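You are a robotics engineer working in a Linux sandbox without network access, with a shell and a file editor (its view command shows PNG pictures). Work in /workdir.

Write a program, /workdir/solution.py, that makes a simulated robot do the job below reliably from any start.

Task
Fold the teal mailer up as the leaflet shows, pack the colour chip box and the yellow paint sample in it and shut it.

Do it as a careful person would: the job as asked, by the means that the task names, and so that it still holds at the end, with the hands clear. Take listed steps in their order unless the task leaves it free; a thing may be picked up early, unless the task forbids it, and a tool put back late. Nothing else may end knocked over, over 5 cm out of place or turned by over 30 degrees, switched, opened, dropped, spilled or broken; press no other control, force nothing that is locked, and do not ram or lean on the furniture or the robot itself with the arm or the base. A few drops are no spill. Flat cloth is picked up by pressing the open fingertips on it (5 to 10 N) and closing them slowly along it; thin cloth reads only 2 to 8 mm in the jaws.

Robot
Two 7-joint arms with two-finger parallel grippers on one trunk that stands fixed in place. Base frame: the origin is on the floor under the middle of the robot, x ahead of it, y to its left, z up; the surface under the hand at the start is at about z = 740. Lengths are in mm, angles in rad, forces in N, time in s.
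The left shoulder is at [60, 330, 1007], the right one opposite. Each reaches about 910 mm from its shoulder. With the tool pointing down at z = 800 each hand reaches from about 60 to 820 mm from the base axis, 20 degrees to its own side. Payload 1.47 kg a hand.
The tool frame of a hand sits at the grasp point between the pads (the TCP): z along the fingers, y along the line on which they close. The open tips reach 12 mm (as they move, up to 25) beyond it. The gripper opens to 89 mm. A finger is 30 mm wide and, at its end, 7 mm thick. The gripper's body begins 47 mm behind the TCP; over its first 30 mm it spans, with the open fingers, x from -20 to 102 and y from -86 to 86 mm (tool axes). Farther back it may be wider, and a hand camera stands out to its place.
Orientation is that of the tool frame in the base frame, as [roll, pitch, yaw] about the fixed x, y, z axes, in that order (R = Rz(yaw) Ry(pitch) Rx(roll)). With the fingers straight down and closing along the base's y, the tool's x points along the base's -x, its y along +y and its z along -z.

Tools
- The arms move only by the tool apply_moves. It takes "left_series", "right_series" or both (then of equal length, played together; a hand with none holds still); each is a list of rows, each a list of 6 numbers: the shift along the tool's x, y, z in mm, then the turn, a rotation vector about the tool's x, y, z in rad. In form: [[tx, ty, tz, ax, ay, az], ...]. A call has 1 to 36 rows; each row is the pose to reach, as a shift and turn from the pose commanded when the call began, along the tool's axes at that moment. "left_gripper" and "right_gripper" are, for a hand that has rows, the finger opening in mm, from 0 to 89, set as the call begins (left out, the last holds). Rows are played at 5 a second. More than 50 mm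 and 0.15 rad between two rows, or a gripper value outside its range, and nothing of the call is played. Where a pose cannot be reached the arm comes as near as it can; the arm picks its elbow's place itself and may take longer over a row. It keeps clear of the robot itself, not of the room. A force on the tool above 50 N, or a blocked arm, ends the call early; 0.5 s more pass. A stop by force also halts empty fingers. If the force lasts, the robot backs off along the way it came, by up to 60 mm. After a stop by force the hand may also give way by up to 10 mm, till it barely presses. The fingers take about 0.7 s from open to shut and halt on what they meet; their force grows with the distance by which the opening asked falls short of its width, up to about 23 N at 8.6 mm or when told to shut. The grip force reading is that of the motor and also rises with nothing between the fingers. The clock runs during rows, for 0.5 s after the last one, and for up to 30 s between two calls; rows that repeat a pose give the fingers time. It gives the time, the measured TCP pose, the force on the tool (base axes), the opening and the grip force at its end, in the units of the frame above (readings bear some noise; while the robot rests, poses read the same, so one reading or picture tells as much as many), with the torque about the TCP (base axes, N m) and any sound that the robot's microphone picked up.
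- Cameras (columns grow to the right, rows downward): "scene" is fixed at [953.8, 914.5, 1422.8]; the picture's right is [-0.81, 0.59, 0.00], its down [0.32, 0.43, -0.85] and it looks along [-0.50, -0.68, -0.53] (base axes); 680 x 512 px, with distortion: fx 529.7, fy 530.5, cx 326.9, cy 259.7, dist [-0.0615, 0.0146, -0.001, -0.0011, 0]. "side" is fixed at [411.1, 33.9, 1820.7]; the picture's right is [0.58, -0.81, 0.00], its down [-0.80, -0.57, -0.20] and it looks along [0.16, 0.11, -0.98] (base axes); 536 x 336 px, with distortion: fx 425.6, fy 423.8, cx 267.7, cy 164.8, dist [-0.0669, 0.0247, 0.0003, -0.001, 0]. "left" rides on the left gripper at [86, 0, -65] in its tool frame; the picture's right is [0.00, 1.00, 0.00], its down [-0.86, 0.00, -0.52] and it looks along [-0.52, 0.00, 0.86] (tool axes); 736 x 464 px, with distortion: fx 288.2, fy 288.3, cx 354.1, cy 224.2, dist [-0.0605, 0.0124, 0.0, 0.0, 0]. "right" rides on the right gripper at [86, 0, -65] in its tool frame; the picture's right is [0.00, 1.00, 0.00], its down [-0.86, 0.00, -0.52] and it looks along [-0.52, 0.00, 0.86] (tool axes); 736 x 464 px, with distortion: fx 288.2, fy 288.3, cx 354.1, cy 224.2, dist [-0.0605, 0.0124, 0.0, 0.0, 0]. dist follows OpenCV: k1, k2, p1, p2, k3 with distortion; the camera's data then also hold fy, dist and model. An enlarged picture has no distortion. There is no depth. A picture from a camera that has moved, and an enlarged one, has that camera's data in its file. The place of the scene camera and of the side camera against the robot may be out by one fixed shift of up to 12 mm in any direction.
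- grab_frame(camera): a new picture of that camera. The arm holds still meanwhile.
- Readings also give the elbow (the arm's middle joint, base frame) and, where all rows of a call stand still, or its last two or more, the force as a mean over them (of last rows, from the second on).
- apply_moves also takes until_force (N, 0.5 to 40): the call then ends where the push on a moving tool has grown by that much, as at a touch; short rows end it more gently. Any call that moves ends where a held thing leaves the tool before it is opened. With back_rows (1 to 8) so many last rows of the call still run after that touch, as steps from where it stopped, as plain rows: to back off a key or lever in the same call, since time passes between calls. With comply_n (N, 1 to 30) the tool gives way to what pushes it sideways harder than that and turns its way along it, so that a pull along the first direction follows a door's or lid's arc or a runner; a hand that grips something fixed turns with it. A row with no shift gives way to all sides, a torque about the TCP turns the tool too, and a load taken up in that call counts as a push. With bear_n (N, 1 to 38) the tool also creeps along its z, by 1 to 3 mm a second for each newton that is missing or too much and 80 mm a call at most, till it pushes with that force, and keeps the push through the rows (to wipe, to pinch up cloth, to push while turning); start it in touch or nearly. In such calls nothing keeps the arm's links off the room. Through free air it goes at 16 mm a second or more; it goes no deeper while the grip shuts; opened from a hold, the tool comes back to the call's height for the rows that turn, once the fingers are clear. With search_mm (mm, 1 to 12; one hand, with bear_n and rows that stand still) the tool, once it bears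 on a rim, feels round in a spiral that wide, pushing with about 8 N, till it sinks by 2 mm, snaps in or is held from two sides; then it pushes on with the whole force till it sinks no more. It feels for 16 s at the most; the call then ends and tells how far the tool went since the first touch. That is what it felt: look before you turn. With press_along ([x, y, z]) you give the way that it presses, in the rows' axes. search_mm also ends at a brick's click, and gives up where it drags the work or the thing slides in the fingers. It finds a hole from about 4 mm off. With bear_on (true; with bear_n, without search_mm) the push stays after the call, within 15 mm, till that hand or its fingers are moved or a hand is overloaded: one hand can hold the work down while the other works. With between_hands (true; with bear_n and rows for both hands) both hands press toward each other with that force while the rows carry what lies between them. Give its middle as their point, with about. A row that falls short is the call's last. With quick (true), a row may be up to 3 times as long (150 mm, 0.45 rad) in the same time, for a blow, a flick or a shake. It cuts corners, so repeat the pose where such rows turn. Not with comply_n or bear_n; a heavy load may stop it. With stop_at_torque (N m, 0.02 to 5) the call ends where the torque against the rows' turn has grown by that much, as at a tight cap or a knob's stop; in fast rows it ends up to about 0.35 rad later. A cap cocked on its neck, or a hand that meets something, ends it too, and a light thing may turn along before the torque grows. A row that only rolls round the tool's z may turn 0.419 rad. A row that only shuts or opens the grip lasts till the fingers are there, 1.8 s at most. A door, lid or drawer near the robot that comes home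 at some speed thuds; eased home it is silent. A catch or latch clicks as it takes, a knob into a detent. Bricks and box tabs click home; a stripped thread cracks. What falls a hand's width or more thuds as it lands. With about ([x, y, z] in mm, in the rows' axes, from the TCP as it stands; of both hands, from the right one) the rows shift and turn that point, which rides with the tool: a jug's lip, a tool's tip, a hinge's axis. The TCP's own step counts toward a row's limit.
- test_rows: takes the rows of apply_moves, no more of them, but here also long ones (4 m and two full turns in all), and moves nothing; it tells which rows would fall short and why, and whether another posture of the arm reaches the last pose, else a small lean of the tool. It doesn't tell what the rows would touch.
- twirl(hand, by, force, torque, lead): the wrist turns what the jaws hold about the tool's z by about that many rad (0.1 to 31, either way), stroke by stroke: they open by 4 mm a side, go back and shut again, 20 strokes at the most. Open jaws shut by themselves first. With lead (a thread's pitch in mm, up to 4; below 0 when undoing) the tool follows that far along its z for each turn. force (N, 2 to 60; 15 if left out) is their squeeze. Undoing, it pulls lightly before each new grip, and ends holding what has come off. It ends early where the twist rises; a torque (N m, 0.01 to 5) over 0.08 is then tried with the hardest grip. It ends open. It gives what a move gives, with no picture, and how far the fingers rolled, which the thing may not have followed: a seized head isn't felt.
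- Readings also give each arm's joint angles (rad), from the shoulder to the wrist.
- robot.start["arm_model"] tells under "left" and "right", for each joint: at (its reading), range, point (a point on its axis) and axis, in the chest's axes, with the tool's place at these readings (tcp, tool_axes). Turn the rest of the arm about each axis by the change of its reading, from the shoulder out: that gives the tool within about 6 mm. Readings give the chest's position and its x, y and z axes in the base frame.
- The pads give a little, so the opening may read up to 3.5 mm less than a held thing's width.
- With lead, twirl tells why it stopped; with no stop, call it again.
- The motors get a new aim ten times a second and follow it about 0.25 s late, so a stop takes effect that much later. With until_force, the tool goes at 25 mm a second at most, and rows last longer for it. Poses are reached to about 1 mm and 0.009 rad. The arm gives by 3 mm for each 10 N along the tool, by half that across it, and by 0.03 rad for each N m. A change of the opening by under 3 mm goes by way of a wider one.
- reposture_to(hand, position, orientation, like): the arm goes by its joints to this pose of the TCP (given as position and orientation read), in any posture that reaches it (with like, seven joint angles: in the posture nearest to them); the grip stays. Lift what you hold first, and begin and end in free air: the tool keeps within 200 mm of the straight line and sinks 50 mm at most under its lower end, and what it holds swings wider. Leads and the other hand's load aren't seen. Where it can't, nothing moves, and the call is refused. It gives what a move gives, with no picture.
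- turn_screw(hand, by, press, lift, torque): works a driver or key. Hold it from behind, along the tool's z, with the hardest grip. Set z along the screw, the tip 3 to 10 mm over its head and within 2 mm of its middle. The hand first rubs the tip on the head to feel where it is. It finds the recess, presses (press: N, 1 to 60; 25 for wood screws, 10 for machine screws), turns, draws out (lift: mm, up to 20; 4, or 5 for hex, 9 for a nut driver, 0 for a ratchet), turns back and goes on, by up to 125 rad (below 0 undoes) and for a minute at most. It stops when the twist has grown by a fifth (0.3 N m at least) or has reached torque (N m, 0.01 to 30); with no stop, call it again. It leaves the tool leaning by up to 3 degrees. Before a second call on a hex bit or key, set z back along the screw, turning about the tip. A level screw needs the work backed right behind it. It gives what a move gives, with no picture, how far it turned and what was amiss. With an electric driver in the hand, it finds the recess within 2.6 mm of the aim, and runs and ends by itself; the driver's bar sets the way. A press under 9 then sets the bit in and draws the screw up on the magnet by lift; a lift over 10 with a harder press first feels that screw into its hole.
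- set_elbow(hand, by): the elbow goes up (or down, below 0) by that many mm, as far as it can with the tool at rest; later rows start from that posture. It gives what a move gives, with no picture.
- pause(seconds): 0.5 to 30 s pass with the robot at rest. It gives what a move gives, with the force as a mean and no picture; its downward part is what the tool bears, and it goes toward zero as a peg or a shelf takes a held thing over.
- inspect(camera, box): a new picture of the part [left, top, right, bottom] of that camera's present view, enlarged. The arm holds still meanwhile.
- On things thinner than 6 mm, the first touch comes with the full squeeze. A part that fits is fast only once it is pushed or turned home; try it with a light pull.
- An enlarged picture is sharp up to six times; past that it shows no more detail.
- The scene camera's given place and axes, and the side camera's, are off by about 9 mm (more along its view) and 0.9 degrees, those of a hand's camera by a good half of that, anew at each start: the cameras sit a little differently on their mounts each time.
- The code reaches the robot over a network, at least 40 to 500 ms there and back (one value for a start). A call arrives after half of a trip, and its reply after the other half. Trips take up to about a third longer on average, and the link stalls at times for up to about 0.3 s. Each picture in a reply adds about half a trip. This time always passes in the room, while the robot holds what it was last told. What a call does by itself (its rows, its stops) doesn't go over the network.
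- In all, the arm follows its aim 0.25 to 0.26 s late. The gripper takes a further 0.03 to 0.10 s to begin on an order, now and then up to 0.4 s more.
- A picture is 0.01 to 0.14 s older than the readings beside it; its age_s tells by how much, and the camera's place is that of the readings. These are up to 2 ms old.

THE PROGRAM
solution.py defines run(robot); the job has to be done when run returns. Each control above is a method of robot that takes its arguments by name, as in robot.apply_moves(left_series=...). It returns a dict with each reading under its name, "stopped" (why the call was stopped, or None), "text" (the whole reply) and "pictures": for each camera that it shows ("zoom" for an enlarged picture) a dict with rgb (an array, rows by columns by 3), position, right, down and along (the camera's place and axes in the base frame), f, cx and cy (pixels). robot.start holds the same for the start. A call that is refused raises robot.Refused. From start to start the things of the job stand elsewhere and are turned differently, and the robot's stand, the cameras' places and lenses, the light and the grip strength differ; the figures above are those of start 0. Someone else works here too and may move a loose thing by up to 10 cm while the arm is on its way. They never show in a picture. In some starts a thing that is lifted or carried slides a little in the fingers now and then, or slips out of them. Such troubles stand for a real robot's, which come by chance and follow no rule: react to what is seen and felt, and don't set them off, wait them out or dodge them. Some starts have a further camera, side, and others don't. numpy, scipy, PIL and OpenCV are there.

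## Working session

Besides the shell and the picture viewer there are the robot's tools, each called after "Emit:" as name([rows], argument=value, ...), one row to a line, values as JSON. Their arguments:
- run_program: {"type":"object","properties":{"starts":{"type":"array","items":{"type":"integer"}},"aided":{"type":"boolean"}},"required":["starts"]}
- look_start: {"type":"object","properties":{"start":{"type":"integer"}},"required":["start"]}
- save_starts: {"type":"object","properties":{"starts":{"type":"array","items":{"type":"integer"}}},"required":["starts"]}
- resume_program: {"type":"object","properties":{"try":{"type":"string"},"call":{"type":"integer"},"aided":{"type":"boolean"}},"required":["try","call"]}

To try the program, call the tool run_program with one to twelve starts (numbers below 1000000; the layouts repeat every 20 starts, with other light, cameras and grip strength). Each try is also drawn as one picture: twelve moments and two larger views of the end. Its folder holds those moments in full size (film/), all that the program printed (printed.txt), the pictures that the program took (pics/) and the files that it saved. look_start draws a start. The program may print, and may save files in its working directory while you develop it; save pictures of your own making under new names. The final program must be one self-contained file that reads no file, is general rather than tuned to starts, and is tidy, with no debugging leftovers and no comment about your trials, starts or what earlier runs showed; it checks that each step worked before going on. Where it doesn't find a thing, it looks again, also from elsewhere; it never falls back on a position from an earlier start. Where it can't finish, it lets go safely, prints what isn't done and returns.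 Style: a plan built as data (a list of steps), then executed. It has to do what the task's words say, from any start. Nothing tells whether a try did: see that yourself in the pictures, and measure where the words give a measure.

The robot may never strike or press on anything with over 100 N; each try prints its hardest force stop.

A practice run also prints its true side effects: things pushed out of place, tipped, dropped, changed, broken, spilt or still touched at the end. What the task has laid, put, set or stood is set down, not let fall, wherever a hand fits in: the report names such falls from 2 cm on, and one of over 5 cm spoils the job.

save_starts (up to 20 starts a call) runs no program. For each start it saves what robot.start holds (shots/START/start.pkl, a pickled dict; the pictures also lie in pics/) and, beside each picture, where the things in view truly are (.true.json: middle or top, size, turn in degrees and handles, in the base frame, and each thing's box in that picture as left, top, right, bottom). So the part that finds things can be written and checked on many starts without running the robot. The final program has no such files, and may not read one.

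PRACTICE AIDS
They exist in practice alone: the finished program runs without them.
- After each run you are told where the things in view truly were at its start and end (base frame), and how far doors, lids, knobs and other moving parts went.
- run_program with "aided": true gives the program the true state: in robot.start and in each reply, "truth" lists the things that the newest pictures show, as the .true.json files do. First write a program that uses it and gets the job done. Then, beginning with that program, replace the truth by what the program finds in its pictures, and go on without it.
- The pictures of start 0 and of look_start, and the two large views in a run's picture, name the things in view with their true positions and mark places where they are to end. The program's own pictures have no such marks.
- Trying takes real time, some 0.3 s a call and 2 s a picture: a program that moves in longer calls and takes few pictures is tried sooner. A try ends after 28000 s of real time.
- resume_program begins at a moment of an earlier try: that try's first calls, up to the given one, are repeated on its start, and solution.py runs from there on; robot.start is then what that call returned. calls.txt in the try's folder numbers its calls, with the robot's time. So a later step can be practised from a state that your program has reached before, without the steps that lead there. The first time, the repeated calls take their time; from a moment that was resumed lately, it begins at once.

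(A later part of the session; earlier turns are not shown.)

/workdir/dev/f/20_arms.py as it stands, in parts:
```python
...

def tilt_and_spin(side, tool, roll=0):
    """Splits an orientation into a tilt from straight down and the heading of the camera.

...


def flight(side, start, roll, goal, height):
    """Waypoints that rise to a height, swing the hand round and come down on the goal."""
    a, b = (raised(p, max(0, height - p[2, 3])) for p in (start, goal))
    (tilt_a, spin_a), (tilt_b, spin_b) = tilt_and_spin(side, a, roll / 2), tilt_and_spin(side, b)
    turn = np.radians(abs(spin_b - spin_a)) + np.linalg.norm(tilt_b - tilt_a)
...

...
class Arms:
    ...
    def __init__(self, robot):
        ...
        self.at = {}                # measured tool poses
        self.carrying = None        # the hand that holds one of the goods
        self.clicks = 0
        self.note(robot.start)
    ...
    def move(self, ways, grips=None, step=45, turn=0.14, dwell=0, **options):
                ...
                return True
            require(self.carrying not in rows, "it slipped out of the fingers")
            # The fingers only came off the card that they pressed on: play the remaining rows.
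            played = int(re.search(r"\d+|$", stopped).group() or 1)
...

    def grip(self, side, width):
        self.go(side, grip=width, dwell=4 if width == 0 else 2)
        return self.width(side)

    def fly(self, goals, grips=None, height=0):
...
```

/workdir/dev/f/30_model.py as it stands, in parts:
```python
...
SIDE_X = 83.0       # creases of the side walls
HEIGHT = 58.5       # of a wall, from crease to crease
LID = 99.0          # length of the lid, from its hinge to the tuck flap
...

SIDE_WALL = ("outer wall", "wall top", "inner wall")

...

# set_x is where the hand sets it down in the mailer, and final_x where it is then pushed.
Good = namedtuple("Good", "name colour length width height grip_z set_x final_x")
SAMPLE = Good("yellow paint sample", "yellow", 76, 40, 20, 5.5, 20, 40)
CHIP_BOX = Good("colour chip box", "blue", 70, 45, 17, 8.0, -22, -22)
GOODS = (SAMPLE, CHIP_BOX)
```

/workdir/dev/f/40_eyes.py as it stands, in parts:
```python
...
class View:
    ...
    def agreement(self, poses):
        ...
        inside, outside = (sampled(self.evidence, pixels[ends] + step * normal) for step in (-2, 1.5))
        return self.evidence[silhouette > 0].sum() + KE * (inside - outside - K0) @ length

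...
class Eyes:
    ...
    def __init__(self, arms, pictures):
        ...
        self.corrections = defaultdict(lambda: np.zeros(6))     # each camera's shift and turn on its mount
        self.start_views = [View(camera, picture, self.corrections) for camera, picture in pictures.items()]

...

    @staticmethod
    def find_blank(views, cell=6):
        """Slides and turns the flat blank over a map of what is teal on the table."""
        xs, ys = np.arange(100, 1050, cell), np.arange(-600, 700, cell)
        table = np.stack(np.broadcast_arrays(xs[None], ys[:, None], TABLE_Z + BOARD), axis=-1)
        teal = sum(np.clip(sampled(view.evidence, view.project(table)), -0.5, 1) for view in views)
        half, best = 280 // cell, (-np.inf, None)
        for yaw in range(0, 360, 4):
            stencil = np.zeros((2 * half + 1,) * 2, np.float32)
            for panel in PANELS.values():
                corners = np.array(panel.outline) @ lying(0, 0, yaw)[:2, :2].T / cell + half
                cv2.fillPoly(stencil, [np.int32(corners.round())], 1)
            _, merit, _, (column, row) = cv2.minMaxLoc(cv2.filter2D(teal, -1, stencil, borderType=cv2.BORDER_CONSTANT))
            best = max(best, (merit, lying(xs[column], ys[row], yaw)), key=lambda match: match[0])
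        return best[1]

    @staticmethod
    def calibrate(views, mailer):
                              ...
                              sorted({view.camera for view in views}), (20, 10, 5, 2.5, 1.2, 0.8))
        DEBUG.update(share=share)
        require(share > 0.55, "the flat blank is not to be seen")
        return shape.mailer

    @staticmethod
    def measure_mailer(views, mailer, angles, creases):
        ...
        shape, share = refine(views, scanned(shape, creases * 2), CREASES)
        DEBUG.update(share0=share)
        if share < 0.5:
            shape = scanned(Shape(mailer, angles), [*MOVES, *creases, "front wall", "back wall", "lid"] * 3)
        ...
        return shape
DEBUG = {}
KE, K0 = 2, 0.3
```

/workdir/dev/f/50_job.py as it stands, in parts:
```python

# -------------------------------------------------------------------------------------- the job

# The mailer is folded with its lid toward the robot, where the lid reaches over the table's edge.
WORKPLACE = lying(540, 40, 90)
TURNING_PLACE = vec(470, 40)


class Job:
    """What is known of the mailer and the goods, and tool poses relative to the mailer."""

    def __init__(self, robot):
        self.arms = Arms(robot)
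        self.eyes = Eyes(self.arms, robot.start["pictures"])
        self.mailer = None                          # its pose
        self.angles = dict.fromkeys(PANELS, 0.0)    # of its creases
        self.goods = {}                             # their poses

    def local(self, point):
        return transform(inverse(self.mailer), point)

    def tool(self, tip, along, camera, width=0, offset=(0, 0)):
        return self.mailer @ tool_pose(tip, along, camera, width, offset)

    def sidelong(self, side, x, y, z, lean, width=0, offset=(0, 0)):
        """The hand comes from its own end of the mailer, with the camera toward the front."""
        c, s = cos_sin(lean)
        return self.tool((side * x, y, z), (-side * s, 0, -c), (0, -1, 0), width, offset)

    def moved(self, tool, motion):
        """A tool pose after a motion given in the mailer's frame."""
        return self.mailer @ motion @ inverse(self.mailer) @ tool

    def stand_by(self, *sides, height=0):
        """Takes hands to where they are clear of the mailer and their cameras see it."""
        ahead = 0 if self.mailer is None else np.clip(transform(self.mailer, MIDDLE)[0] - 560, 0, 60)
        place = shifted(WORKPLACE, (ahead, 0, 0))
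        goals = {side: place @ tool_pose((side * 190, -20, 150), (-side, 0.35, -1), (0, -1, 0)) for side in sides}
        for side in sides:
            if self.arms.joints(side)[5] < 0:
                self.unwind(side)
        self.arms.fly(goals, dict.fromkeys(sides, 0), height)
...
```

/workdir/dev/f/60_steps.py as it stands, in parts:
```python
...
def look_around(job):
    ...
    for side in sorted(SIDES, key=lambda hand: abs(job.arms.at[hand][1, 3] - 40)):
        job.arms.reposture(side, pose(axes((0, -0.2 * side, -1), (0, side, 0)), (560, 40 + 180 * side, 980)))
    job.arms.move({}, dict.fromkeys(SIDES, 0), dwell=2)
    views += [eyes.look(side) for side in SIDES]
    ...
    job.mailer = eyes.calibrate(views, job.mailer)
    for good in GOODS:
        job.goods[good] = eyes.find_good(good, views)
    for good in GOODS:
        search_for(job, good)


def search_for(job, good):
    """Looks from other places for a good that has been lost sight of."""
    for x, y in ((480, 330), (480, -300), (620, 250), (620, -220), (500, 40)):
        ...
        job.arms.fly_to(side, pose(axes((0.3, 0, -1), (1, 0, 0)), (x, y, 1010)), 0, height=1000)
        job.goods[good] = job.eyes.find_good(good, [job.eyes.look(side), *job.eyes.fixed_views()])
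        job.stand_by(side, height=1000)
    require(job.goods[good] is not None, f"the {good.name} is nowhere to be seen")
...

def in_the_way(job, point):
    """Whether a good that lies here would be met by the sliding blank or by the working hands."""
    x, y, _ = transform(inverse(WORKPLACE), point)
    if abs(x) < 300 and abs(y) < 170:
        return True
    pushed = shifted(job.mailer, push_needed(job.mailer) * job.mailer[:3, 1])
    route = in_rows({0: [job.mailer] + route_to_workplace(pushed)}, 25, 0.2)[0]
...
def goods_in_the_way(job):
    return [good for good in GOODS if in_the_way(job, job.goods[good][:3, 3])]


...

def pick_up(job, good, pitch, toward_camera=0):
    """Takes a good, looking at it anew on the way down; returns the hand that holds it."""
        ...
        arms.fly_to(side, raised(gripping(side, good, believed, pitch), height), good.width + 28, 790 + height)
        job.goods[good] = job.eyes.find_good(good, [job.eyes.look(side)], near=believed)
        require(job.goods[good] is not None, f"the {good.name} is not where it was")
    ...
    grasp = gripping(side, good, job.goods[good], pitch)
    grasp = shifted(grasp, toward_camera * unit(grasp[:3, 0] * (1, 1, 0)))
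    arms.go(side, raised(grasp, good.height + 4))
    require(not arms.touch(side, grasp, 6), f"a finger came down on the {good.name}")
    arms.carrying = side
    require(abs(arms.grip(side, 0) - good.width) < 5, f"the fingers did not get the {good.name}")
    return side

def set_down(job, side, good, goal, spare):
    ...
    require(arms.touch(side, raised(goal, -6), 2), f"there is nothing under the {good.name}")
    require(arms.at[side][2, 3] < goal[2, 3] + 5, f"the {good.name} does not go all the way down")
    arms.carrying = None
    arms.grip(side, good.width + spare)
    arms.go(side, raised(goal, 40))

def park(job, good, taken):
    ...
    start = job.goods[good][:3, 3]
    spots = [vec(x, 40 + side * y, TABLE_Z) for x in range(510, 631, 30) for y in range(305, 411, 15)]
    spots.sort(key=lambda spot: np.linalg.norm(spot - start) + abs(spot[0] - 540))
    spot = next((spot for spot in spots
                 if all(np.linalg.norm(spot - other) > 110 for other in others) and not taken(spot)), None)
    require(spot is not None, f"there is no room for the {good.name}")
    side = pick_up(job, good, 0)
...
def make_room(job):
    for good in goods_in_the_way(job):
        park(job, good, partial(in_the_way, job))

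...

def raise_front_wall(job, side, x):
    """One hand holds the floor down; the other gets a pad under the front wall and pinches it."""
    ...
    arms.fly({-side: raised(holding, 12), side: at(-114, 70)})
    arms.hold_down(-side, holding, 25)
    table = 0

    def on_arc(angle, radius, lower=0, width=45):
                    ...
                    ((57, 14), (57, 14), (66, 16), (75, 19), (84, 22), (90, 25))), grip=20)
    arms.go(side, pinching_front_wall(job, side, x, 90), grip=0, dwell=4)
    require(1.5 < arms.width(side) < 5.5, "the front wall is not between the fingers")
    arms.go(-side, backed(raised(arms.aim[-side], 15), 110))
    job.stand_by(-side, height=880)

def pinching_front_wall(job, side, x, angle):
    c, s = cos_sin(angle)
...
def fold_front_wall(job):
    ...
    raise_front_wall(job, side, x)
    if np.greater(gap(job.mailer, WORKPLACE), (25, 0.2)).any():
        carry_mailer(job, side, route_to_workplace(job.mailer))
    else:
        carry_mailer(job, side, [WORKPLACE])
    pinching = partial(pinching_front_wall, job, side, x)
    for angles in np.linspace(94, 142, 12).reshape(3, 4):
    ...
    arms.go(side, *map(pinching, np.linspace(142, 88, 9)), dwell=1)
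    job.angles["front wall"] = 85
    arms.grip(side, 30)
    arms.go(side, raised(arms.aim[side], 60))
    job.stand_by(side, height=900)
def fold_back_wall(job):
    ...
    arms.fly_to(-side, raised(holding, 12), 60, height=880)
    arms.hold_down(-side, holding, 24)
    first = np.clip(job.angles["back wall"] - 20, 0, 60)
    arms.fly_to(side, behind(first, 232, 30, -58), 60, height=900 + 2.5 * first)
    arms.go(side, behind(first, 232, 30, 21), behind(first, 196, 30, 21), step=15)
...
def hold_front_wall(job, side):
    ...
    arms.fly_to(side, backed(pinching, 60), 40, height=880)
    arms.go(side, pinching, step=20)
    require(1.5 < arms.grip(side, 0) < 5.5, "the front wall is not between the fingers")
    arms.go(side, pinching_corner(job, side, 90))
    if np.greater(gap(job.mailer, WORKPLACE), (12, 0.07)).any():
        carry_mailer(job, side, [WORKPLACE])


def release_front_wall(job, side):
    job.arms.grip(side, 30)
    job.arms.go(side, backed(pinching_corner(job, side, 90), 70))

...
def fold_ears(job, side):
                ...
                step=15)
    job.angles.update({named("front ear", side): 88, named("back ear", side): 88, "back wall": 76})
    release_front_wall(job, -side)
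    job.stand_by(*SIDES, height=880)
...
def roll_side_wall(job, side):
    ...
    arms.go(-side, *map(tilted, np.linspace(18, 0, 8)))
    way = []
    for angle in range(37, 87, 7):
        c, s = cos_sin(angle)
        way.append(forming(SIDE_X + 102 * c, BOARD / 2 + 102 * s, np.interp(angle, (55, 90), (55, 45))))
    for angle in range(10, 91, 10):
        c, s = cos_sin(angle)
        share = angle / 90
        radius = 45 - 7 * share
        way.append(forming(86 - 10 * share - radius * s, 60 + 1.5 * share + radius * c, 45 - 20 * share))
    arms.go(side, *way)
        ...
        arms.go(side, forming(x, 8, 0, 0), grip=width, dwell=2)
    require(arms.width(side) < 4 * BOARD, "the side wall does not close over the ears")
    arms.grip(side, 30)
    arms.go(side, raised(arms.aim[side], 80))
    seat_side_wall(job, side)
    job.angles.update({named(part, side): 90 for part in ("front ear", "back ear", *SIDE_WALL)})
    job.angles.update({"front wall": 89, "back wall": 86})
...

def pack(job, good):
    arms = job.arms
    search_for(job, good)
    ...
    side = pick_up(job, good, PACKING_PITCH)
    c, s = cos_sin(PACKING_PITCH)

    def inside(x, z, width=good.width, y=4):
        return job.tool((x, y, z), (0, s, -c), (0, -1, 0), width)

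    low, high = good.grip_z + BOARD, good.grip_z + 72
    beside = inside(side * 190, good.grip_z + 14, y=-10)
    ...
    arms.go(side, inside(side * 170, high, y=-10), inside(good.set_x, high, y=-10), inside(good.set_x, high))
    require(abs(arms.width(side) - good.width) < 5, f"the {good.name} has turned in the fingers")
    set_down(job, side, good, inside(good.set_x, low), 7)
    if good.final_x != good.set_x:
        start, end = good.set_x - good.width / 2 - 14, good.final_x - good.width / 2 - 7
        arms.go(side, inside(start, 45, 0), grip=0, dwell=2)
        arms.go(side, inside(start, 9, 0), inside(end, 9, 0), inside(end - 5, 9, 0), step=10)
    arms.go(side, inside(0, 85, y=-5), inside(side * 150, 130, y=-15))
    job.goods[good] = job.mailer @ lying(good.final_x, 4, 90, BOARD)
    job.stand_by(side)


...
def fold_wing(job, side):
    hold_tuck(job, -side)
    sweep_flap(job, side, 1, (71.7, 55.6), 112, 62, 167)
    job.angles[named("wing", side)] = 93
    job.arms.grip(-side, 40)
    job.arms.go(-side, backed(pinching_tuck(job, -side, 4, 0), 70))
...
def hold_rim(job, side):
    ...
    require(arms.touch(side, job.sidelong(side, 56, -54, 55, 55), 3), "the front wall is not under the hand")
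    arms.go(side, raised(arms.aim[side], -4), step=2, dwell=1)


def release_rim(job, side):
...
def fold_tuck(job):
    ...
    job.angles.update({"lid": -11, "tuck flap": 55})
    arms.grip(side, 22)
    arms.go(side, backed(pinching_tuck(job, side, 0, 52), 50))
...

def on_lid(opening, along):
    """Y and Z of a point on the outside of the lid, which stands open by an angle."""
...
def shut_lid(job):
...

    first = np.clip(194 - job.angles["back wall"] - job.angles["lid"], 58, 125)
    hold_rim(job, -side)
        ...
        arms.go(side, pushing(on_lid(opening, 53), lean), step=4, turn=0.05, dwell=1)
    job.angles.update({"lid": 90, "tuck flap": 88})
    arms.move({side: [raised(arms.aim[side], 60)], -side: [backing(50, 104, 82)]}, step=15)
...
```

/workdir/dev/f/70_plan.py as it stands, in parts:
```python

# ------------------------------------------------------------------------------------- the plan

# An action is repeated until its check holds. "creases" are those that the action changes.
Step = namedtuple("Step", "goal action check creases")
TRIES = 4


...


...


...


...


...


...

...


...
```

```bash
cd /workdir; python3 - <<'E'
import re
def sub(p, pairs):
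    s=open(p).read()
    for a,b in pairs:
        assert s.count(a)==1,(p,a,s.count(a)); s=s.replace(a,b)
    open(p,'w').write(s)
# ---- arms
sub('dev/f/20_arms.py',[
('''def tilt_and_spin(side''','''def lifted(side, tool, height):
    """A tool pose raised to a height, and drawn toward the shoulder if the arm needs that."""
    if tool[2, 3] >= height:
        return tool
    tool = raised(tool, height - tool[2, 3])
    above_shoulder = transform(tool, (0, 0, -WRIST))[2] - SHOULDER[side][2]
    excess = max(0, stretch(side, tool) - np.sqrt(REACH ** 2 - above_shoulder ** 2))
    return shifted(tool, (*-excess * unit(to_wrist(side, tool)), 0))


def tilt_and_spin(side'''),
("    a, b = (raised(p, max(0, height - p[2, 3])) for p in (start, goal))\n","    a, b = lifted(side, start, height), lifted(side, goal, height)\n"),
("        self.carrying = None        # the hand that holds one of the goods\n","        self.holding = set()        # the hands that have something between their fingers\n"),
('''            require(self.carrying not in rows, "it slipped out of the fingers")
''','''            require(self.holding.isdisjoint(rows), "it slipped out of the fingers")
'''),
('''    def grip(self, side, width):
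        self.go(side, grip=width, dwell=4 if width == 0 else 2)
        return self.width(side)
''','''    def take(self, side, what, width, *way):
        """Shuts the fingers on something of a known width."""
        self.go(side, *way, grip=0, dwell=4)
        self.holding.add(side)
        self.feel(side, what, width)

    def feel(self, side, what, width):
        require(abs(self.width(side) - width) < 1.7 + width / 12, f"the {what} is not square between the fingers")

    def let_go(self, side, width):
        self.holding.discard(side)
        self.go(side, grip=min(width, 89), dwell=2)
'''),
])
# ---- eyes
s=open('dev/f/40_eyes.py').read()
s=s.replace("KE * (inside - outside - K0)","2 * (inside - outside - 0.3)").replace("KE, K0 = 2, 0.3\n","").replace("DEBUG = {}\n","")
s=s.replace("        DEBUG.update(share=share)\n","").replace("        DEBUG.update(share0=share)\n","")
s+='''
    @staticmethod
    def track_mailer(views, mailer, angles):
        """The mailer's pose as fitted from the given one, and the share of its outline that is seen."""
        shape, share = refine(views, Shape(mailer, angles), CREASES, tolerances=(20, 10, 4, 1.5))
        return shape.mailer, share

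    @staticmethod
    def find_good(good, views, near):
        """A good's pose, or None. If it is partly hidden, it counts only near the expected place."""
        def plausible(sighting):
            x, y = sighting.place[:2, 3]
            return 300 < x < 900 and abs(y) < 700 and sighting.misfit < (1.3 if gap(sighting.place, near)[0] < 65 else 0.5)

        sightings = [sighting for view in views for sighting in view.sightings(good) if plausible(sighting)]
        return min(sightings, key=lambda s: s.misfit + s.pixel_size / 20).place if sightings else None
'''
open('dev/f/40_eyes.py','w').write(s)
open('dev/f/50_job.py','w').write('''

# -------------------------------------------------------------------------------------- the job

# The mailer is folded with its lid toward the robot, where the lid reaches over the table's edge.
WORKPLACE = lying(540, 40, 90)
TURNING_PLACE = vec(470, 40)
OVERHEAD = {side: pose(axes((0, -0.2 * side, -1), (0, side, 0)), (560, 40 + 180 * side, 980)) for side in SIDES}


class Job:
    """What is known of the mailer and the goods, and tool poses relative to the mailer."""

    def __init__(self, robot):
        self.arms = Arms(robot)
        self.eyes = Eyes(self.arms, robot.start["pictures"])
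        self.mailer = None                          # its pose
        self.angles = dict.fromkeys(PANELS, 0.0)    # of its creases
        self.goods = dict.fromkeys(GOODS)           # their poses, where known

    def local(self, point):
        return transform(inverse(self.mailer), point)

    def tool(self, tip, along, camera, width=0, offset=(0, 0)):
        return self.mailer @ tool_pose(tip, along, camera, width, offset)

    def sidelong(self, side, x, y, z, lean, width=0, offset=(0, 0)):
        """The hand comes from its own end of the mailer, with the camera toward the front."""
        c, s = cos_sin(lean)
        return self.tool((side * x, y, z), (-side * s, 0, -c), (0, -1, 0), width, offset)

    def moved(self, tool, motion):
        """A tool pose after a motion given in the mailer's frame."""
        return self.mailer @ motion @ inverse(self.mailer) @ tool

    def is_rolled(self, side):
        """A side wall stays upright only once its tab has caught."""
        return self.angles[named("outer wall", side)] > 80

    def is_packed(self, good):
        place = self.goods[good]
        return (place is not None and all(map(self.is_rolled, SIDES))
                and (np.abs(self.local(place[:3, 3])[:2]) < (70, 42)).all())

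    def stand_by(self, *sides, height=0):
        """Takes hands to where they are clear of the mailer and their cameras see it."""
        ahead = 0 if self.mailer is None else np.clip(transform(self.mailer, MIDDLE)[0] - 560, 0, 60)
        place = shifted(WORKPLACE, (ahead, 0, 0))
        goals = {side: place @ tool_pose((side * 190, -20, 150), (-side, 0.35, -1), (0, -1, 0)) for side in sides}
        for side in sides:
            if self.arms.joints(side)[5] < 0:
                self.unwind(side)
        self.arms.fly(goals, dict.fromkeys(sides, 0), height)

    def unwind(self, side):
        """Brings an arm into its usual posture, high beside the work."""
        with suppress(Trouble):
            self.arms.go(side, lifted(side, self.arms.aim[side], 1020))
        self.arms.reposture(side, pose(axes(DOWN, (1, 0, 0)), (480, 40 + side * 280, 1040)))

    def survey(self, creases):
        """Measures the mailer and looks for the goods; the named creases may have changed much."""
        views = [self.eyes.look(side) for side in SIDES]
        try:
            self.mailer, self.angles = self.eyes.measure_mailer(views, self.mailer, self.angles, creases)
        except Trouble:
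            self.arms.fly(OVERHEAD, height=980)
            views += [self.eyes.look(side) for side in SIDES]
            self.stand_by(*SIDES, height=980)
            self.mailer, self.angles = self.eyes.measure_mailer(views, self.mailer, self.angles, CREASES)
        for side in filter(self.is_rolled, SIDES):
            self.angles.update({named(part, side): 90 for part in (*EARS, *SIDE_WALL)})
        self.spot_goods(views + self.eyes.fixed_views())

    def spot_goods(self, views):
        for good, believed in self.goods.items():
            seen = self.eyes.find_good(good, views, self.mailer if believed is None else believed)
            self.goods[good] = believed if seen is None else seen

    def confirm(self, side):
        """Checks with one hand's camera that the mailer is where the hands take it to be."""
        seen, share = self.eyes.track_mailer([self.eyes.look(side)], self.mailer, self.angles)
        require(share > 0.15 and np.less(gap(seen, self.mailer), (12, 0.12)).all(), "the mailer has moved")

    def put_aside(self, side):
        """Sets a good that is still in the hand down on the table, beside the mailer."""
        arms = self.arms
        x, y, z = self.local(arms.tip(side))
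        if abs(x) < 150 and abs(y) < 100 and all(map(self.is_rolled, SIDES)):
            above = raised(arms.aim[side], 90 - z)
            arms.go(side, above, shifted(above, self.mailer[:3, :3] @ (side * 190 - x, -10 - y, 0)), step=20)
        arms.touch(side, raised(arms.aim[side], TABLE_Z - arms.tip(side)[2]), 3)

    def clear_hands(self):
        """Lets go of whatever is held and takes the hands out of the way."""
        arms = self.arms
        for side in SIDES:
            with suppress(Trouble):
                if side in arms.holding and arms.width(side) > 12:
                    self.put_aside(side)
        for side in SIDES:
            with suppress(Trouble):
                arms.let_go(side, arms.width(side) + 12 * (side in arms.holding))
                if arms.tip(side)[2] < TABLE_Z + 230:
                    above = raised(arms.aim[side], 12)
                    arms.go(side, above, backed(above, 60), step=20)
        for side in sorted(SIDES, key=lambda hand: -arms.tip(hand)[2]):
            try:
                self.stand_by(side, height=1000)
            except Trouble:
                self.unwind(side)
                self.stand_by(side, height=1000)
''')
sub('dev/f/30_model.py',[('SIDE_WALL = (','EARS = ("front ear", "back ear")\nSIDE_WALL = ('),
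('''# set_x is where the hand sets it down in the mailer, and final_x where it is then pushed.
''','''# It is gripped at the height grip_z and set down in the mailer at set_x.
'''),(' set_x final_x")',' set_x")'),("5.5, 20, 40)","5.5, 20)"),("8.0, -22, -22)","8.0, -22)")])
sub('dev/f/60_steps.py',[
('''        job.arms.reposture(side, pose(axes((0, -0.2 * side, -1), (0, side, 0)), (560, 40 + 180 * side, 980)))
''','''        job.arms.reposture(side, OVERHEAD[side])
'''),
('''    for good in GOODS:
        job.goods[good] = eyes.find_good(good, views)
''','''    job.spot_goods(views)
'''),
('''        job.goods[good] = job.eyes.find_good(good, [job.eyes.look(side), *job.eyes.fixed_views()])
''','''        job.spot_goods([job.eyes.look(side), *job.eyes.fixed_views()])
'''),
('''    if abs(x) < 300 and abs(y) < 170:
        return True
''','''    if (abs(x) < 300 and abs(y) < 170) or (abs(x) < 375 and abs(y + 8) < 65):
        return True
    if at_workplace(job) and job.angles["front wall"] > 45:
        return False
'''),
('''def in_the_way(job, point):''','''def at_workplace(job):
    return np.less(gap(job.mailer, WORKPLACE), (25, 0.2)).all()


def in_the_way(job, point):'''),
('''    return [good for good in GOODS if in_the_way(job, job.goods[good][:3, 3])]
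''','''    return [good for good, place in job.goods.items() if place is None or in_the_way(job, place[:3, 3])]
'''),
('''def pick_up(job, good, pitch, toward_camera=0):''','''def pick_up(job, good, pitch):'''),
('''[job.eyes.look(side)], near=believed)''','''[job.eyes.look(side)], believed)'''),
('''    grasp = shifted(grasp, toward_camera * unit(grasp[:3, 0] * (1, 1, 0)))
''','''    job.goods[good] = None
'''),
('''    arms.carrying = side
    require(abs(arms.grip(side, 0) - good.width) < 5, f"the fingers did not get the {good.name}")
''','''    arms.take(side, good.name, good.width)
'''),
('''< goal[2, 3] + 5, f"the {good.name} does not go all the way down")
    arms.carrying = None
    arms.grip(side, good.width + spare)
''','''< goal[2, 3] + 9, f"the {good.name} does not go all the way down")
    arms.let_go(side, good.width + spare)
'''),
('''    spots = [vec(x, 40 + side * y, TABLE_Z) for x in range(510, 631, 30) for y in range(305, 411, 15)]
    spots.sort(key=lambda spot: np.linalg.norm(spot - start) + abs(spot[0] - 540))
    spot = next((spot for spot in spots
                 if all(np.linalg.norm(spot - other) > 110 for other in others) and not taken(spot)), None)
''','''    spots = [vec(x, 40 + side * y, TABLE_Z) for x in range(520, 671, 25) for y in range(320, 411, 15)]
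    spots.sort(key=lambda spot: np.linalg.norm(spot - start) + abs(spot[0] - 560) / 2)
    margins = vec(15, 0, 0), vec(-15, 0, 0), vec(0, -side * 15, 0)
    spot = next((spot for spot in spots if all(np.linalg.norm(spot - other) > 110 for other in others)
                 and not any(taken(spot + margin) for margin in margins)), None)
'''),
('''    for good in goods_in_the_way(job):
        park(''','''    for good in GOODS:
        search_for(job, good)
    for good in goods_in_the_way(job):
        park('''),
('''    arms.hold_down(-side, holding, 25)
''','''    arms.hold_down(-side, holding, 25)
    job.confirm(side)
'''),
('''    arms.go(side, pinching_front_wall(job, side, x, 90), grip=0, dwell=4)
    require(1.5 < arms.width(side) < 5.5, "the front wall is not between the fingers")
''','''    arms.take(side, "front wall", BOARD, pinching_front_wall(job, side, x, 90))
'''),
('''    if np.greater(gap(job.mailer, WORKPLACE), (25, 0.2)).any():
        carry_mailer(job, side, route_to_workplace(job.mailer))
    else:
        carry_mailer(job, side, [WORKPLACE])
''','''    carry_mailer(job, side, [WORKPLACE] if at_workplace(job) else route_to_workplace(job.mailer))
    job.angles["front wall"] = 90
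    job.confirm(-side)
'''),
('''    job.angles["front wall"] = 85
    arms.grip(side, 30)
''','''    job.angles["front wall"] = 83
    arms.let_go(side, 30)
'''),
('''    arms.hold_down(-side, holding, 24)
''','''    arms.hold_down(-side, holding, 24)
    job.confirm(side)
'''),
('''    arms.go(side, pinching, step=20)
    require(1.5 < arms.grip(side, 0) < 5.5, "the front wall is not between the fingers")
    arms.go(side, pinching_corner(job, side, 90))
    if np.greater(gap(job.mailer, WORKPLACE), (12, 0.07)).any():
        carry_mailer(job, side, [WORKPLACE])
''','''    require(not arms.go(side, pinching, until_force=6), "a finger came down on the front wall")
    arms.take(side, "front wall", BOARD)
    arms.go(side, pinching_corner(job, side, 90))
    job.angles["front wall"] = 90
    if np.greater(gap(job.mailer, WORKPLACE), (12, 0.07)).any():
        carry_mailer(job, side, [WORKPLACE])
    job.confirm(-side)
'''),
('''    job.arms.grip(side, 30)
    job.arms.go(side, backed(pinching_corner''','''    job.arms.let_go(side, 30)
    job.arms.go(side, backed(pinching_corner'''),
('''    job.angles.update({named("front ear", side): 88, named("back ear", side): 88, "back wall": 76})
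''','''    job.angles.update({named("front ear", side): 86, named("back ear", side): 86, "front wall": 84, "back wall": 75})
'''),
('''    way = []
    for angle in range(37, 87, 7):
        c, s = cos_sin(angle)
        way.append(forming(SIDE_X + 102 * c, BOARD / 2 + 102 * s, np.interp(angle, (55, 90), (55, 45))))
''','''    way = []
    for angle in range(37, 87, 7):
        c, s = cos_sin(angle)
        way.append(forming(SIDE_X + 102 * c, BOARD / 2 + 102 * s, np.interp(angle, (55, 90), (55, 45))))
    arms.go(side, *way)
    job.angles[named("outer wall", side)] = 84
    job.confirm(side)
    way = []
'''),
('''    require(arms.width(side) < 4 * BOARD, "the side wall does not close over the ears")
    arms.grip(side, 30)
''','''    arms.feel(side, "rolled wall", 3 * BOARD)
    arms.let_go(side, 30)
'''),
('''for part in ("front ear", "back ear", *SIDE_WALL)})''','''for part in (*EARS, *SIDE_WALL)})'''),
('''    search_for(job, good)
    side = nearer_hand(job.goods[good])
''','''    search_for(job, good)
    if job.is_packed(good):
        return
    side = nearer_hand(job.goods[good])
'''),
('''    require(abs(arms.width(side) - good.width) < 5, f"the {good.name} has turned in the fingers")
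    set_down(job, side, good, inside(good.set_x, low), 7)
    if good.final_x != good.set_x:
        start, end = good.set_x - good.width / 2 - 14, good.final_x - good.width / 2 - 7
        arms.go(side, inside(start, 45, 0), grip=0, dwell=2)
        arms.go(side, inside(start, 9, 0), inside(end, 9, 0), inside(end - 5, 9, 0), step=10)
    arms.go(side, inside(0, 85, y=-5), inside(side * 150, 130, y=-15))
    job.goods[good] = job.mailer @ lying(good.final_x, 4, 90, BOARD)
    job.stand_by(side)
''','''    arms.feel(side, good.name, good.width)
    job.confirm(-side)
    set_down(job, side, good, inside(good.set_x, low), 7)
    arms.go(side, inside(0, 85, y=-5), inside(side * 150, 130, y=-15))
    job.stand_by(side)


def push_sample_aside(job):
    """Pushes the sample to the left end of the box, which leaves room for the fingers beside it."""
    arms, inside = job.arms, partial(reaching_in, job, 0)
    start = max(job.local(job.goods[SAMPLE][:3, 3])[0] - SAMPLE.width / 2 - 22, -48)
    arms.go(LEFT, inside(150, 130, -15), inside(start, 85, -5), inside(start, 30))
    require(not arms.touch(LEFT, inside(start, 9), 4), f"the fingers came down on the {SAMPLE.name}")
    arms.go(LEFT, inside(16, 9), inside(10, 9), step=10)
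    arms.go(LEFT, inside(0, 85, -5), inside(150, 130, -15))
    job.goods[SAMPLE] = job.mailer @ lying(43, 4, 90)
    job.stand_by(LEFT)
'''),
('''    c, s = cos_sin(PACKING_PITCH)

    def inside(x, z, width=good.width, y=4):
        return job.tool((x, y, z), (0, s, -c), (0, -1, 0), width)

''','''    inside = partial(reaching_in, job, good.width)
'''),
('''def pack(job, good):
''','''def reaching_in(job, width, x, z, y=4):
    c, s = cos_sin(PACKING_PITCH)
    return job.tool((x, y, z), (0, s, -c), (0, -1, 0), width)


def pack(job, good):
'''),
('''    arms.go(side, pinching, step=20)
    require(1.5 < arms.grip(side, 0) < 5.5, "the tuck flap is not between the fingers")
    arms.go(side, pinching_tuck(job, side, 4, 0, down=2))
''','''    arms.go(side, pinching, step=20)
    arms.take(side, "tuck flap", BOARD)
    arms.go(side, pinching_tuck(job, side, 4, 0, down=2))
    job.angles.update({"back wall": 87, "lid": 3, "tuck flap": 0})
'''),
('''    hold_tuck(job, -side)
    sweep_flap''','''    hold_tuck(job, -side)
    job.confirm(side)
    sweep_flap'''),
('''    job.arms.grip(-side, 40)''','''    job.arms.let_go(-side, 40)'''),
('''    arms.grip(side, 22)''','''    arms.let_go(side, 22)'''),
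('''    arms.go(side, raised(arms.aim[side], -4), step=2, dwell=1)
''','''    arms.go(side, raised(arms.aim[side], -4), step=2, dwell=1)
    job.confirm(-side)
'''),
('''    job.angles.update({"lid": 90, "tuck flap": 88})''','''    job.angles.update({"back wall": 90, "lid": 87, "tuck flap": 88})'''),
])
# scoop
s=open('dev/f/60_steps.py').read()
a=s.index("def raise_front_wall("); b=s.index("def pinching_front_wall(")
s=s[:a]+'''def scoop_front_wall(job, side, x):
    """Presses the rubber pad on the card's edge and takes the edge along, which leaves the wall ajar."""
    arms, at = job.arms, partial(scooping, job.mailer, side, x)
    arms.go(side, at(-115, 7))
    require(arms.touch(side, at(-115, -5)), "there is no table beside the front edge")
    table = job.local(arms.tip(side, (0, -side * 22.5)))[2]
    require(table < 4, "the finger came down on something beside the front edge")
    # An arm that pushes toward its own shoulder gives way upward, so it aims that much lower.
    lower = 1.3 + 2.4 * max(0, -job.mailer[:2, 1] @ unit(to_wrist(side, at(-115, 0))))

    def on_arc(angle, squeeze):
        c, s = cos_sin(angle)
        radius = FRONT_WALL - squeeze * (1 - 0.4 * s)
        return at(-WALL_Y - radius * c, table + radius * s - lower * c)

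    def push():
        return -job.mailer[:3, 1] @ arms.force(side)

    squeeze = 6
    arms.go(side, on_arc(0, 0), on_arc(0, squeeze), dwell=3)
    for _ in range(2):
        if push() < 7:
            squeeze += min(4, 8 - push())
            arms.go(side, on_arc(0, squeeze), dwell=3)
    require(push() > 5, "the pad does not get hold of the front edge")
    arms.go(side, *(on_arc(angle, squeeze) for angle in range(3, 67, 3)))
    require(push() > 2, "the pad slipped off the front edge")
    arms.go(side, *(on_arc(angle, squeeze) for angle in (58, 50, 42, 36)), on_arc(32, 0), on_arc(32, -10),
            at(-112, 25), at(-112, 10))


def raise_front_wall(job, side, x):
    """One hand holds the floor down; the other gets a pad under the front wall and pinches it."""
    arms, at = job.arms, partial(scooping, job.mailer, side, x)
    lean = job.mailer[:2, :2].T @ (0, -side)
    lean = unit((lean[0], max(lean[1], 0.55)))
    holding = job.tool((x, 34, BOARD), (*-lean, -1), (*-lean, 1), offset=(-PAD, 0))
    arms.fly({-side: raised(holding, 110), side: at(-115, 100)}, {-side: 0, side: 45}, height=865)
    arms.fly({-side: raised(holding, 12), side: at(-115, 70)})
    arms.hold_down(-side, holding, 25)
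    job.confirm(side)
    if job.angles["front wall"] < 18:
        scoop_front_wall(job, side, x)
    else:
        arms.go(side, at(-115, 12))

    def under(angle, lower, width=45):
        c, s = cos_sin(angle)
        return at(-WALL_Y - 56 * c, 56 * s - lower, width)

    arms.go(side, *(under(angle, 14) for angle in np.linspace(np.clip(job.angles["front wall"] - 15, 25, 57), 57, 5)))
    arms.go(side, *(under(angle, lower, 20) for angle, lower in
                    ((57, 14), (57, 14), (66, 16), (75, 19), (84, 22), (90, 25))), grip=20)
    arms.take(side, "front wall", BOARD, pinching_front_wall(job, side, x, 90))
    arms.go(-side, backed(raised(arms.aim[-side], 15), 110))
    job.stand_by(-side, height=880)


'''+s[b:]
open('dev/f/60_steps.py','w').write(s)
sub('dev/f/30_model.py',[("HEIGHT = 58.5 ","FRONT_WALL = 57.8   # from its crease to its edge\nHEIGHT = 58.5 ")])
open('dev/f/70_plan.py','w').write('''

# ------------------------------------------------------------------------------------- the plan

# An action is repeated until its check holds. "creases" are those that the action changes, and
# "needs" are the steps whose checks have to hold, or be made to hold again, before each try.
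Step = namedtuple("Step", "goal action check creases needs", defaults=((), ()))
TRIES = 4


def crease_step(goal, action, least, creases, needs=()):
    return Step(goal, action, lambda job: all(job.angles[crease] >= least for crease in creases), creases, needs)


FIND = Step("find the mailer and the goods", look_around, lambda job: job.eyes.calibrated)
MAKE_ROOM = Step("move the goods out of the way", make_room, lambda job: not goods_in_the_way(job))
BRING_NEAR = Step("bring the front wall within reach", push_nearer, lambda job: not push_needed(job.mailer))
FRONT = Step("fold up the front wall", fold_front_wall,
             lambda job: job.angles["front wall"] >= 74 and at_workplace(job), ["front wall"], [MAKE_ROOM, BRING_NEAR])
BACK = crease_step("fold up the back wall", fold_back_wall, 76, ["back wall"], [MAKE_ROOM])
EAR_STEPS = {side: crease_step(f"fold in the {HAND[side]} ears", partial(fold_ears, side=side), 72,
                               [named(ear, side) for ear in EARS], [MAKE_ROOM]) for side in SIDES}
SIDE_STEPS = {side: Step(f"roll in the {HAND[side]} side wall", partial(roll_side_wall, side=side),
                         partial(Job.is_rolled, side=side), [named(part, side) for part in SIDE_WALL],
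                         [MAKE_ROOM, EAR_STEPS[side]]) for side in SIDES}
PACK_SAMPLE = Step(f"pack the {SAMPLE.name}", partial(pack, good=SAMPLE), partial(Job.is_packed, good=SAMPLE))
PUSH_ASIDE = Step("make room beside it", push_sample_aside,
                  lambda job: job.is_packed(SAMPLE) and job.local(job.goods[SAMPLE][:3, 3])[0] > 33, (), [PACK_SAMPLE])
PACK_CHIP_BOX = Step(f"pack the {CHIP_BOX.name}", partial(pack, good=CHIP_BOX),
                     partial(Job.is_packed, good=CHIP_BOX), (), [PUSH_ASIDE])
WING_STEPS = [crease_step(f"fold the lid's {HAND[side]} wing", partial(fold_wing, side=side), 81,
                          [named("wing", side)]) for side in SIDES]
TUCK = crease_step("fold the tuck flap", fold_tuck, 40, ["tuck flap"])
SHUT = Step("shut the lid", shut_lid, lambda job: lid_opening(job) < 9, ["lid", "tuck flap"], [*WING_STEPS, TUCK])

PLAN = [FIND, MAKE_ROOM, BRING_NEAR, FRONT, BACK, EAR_STEPS[RIGHT], EAR_STEPS[LEFT], SIDE_STEPS[LEFT],
        SIDE_STEPS[RIGHT], PACK_SAMPLE, PUSH_ASIDE, PACK_CHIP_BOX, *WING_STEPS, TUCK, SHUT]


def take_stock(job, step):
    """Looks at the mailer and the goods after an action, and after a failed one at what it needs."""
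    if job.eyes.calibrated:
        job.survey(step.creases)
        needed = [crease for need in step.needs for crease in need.creases]
        if needed and not step.check(job):
            job.survey(needed)


def carry_out(job, step):
    """Tries a step until its check holds; tells whether it does."""
    for _ in range(TRIES):
        if step.check(job):
            return True
        if not all(carry_out(job, need) for need in step.needs):
            return False
        try:
            step.action(job)
        except Trouble as trouble:
            print(f"Trying to {step.goal}: {trouble}.")
            job.clear_hands()
        take_stock(job, step)
    return step.check(job)


def run(robot):
    job = Job(robot)
    for index, step in enumerate(PLAN):
        try:
            done = carry_out(job, step)
        except Trouble as trouble:
            print(f"Giving up: {trouble}.")
            done = False
        if not done:
            print("Not done: " + "; ".join(later.goal for later in PLAN[index:]) + ".")
            return
    print("The mailer is folded, packed and shut.")
''')
sub('dev/f/60_steps.py',[('''def on_lid(opening, along):''','''def lid_opening(job):
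    return 180 - job.angles["back wall"] - job.angles["lid"]


def on_lid(opening, along):'''),('''np.clip(194 - job.angles["back wall"] - job.angles["lid"], 58, 125)''','''np.clip(lid_opening(job) + 14, 58, 125)''')])
sub('dev/f/40_eyes.py',[('''        self.start_views = [''','''        self.calibrated = False
        self.start_views = ['''),('''    @staticmethod
    def calibrate(views, mailer):''','''    def calibrate(self, views, mailer):'''),('''"the flat blank is not to be seen")
''','''"the flat blank is not to be seen")
        self.calibrated = True
''')])
E
grep -n "\.grip(\|carrying" dev/f/*.py; dev/build.sh
```

```text
1491 solution.py
```

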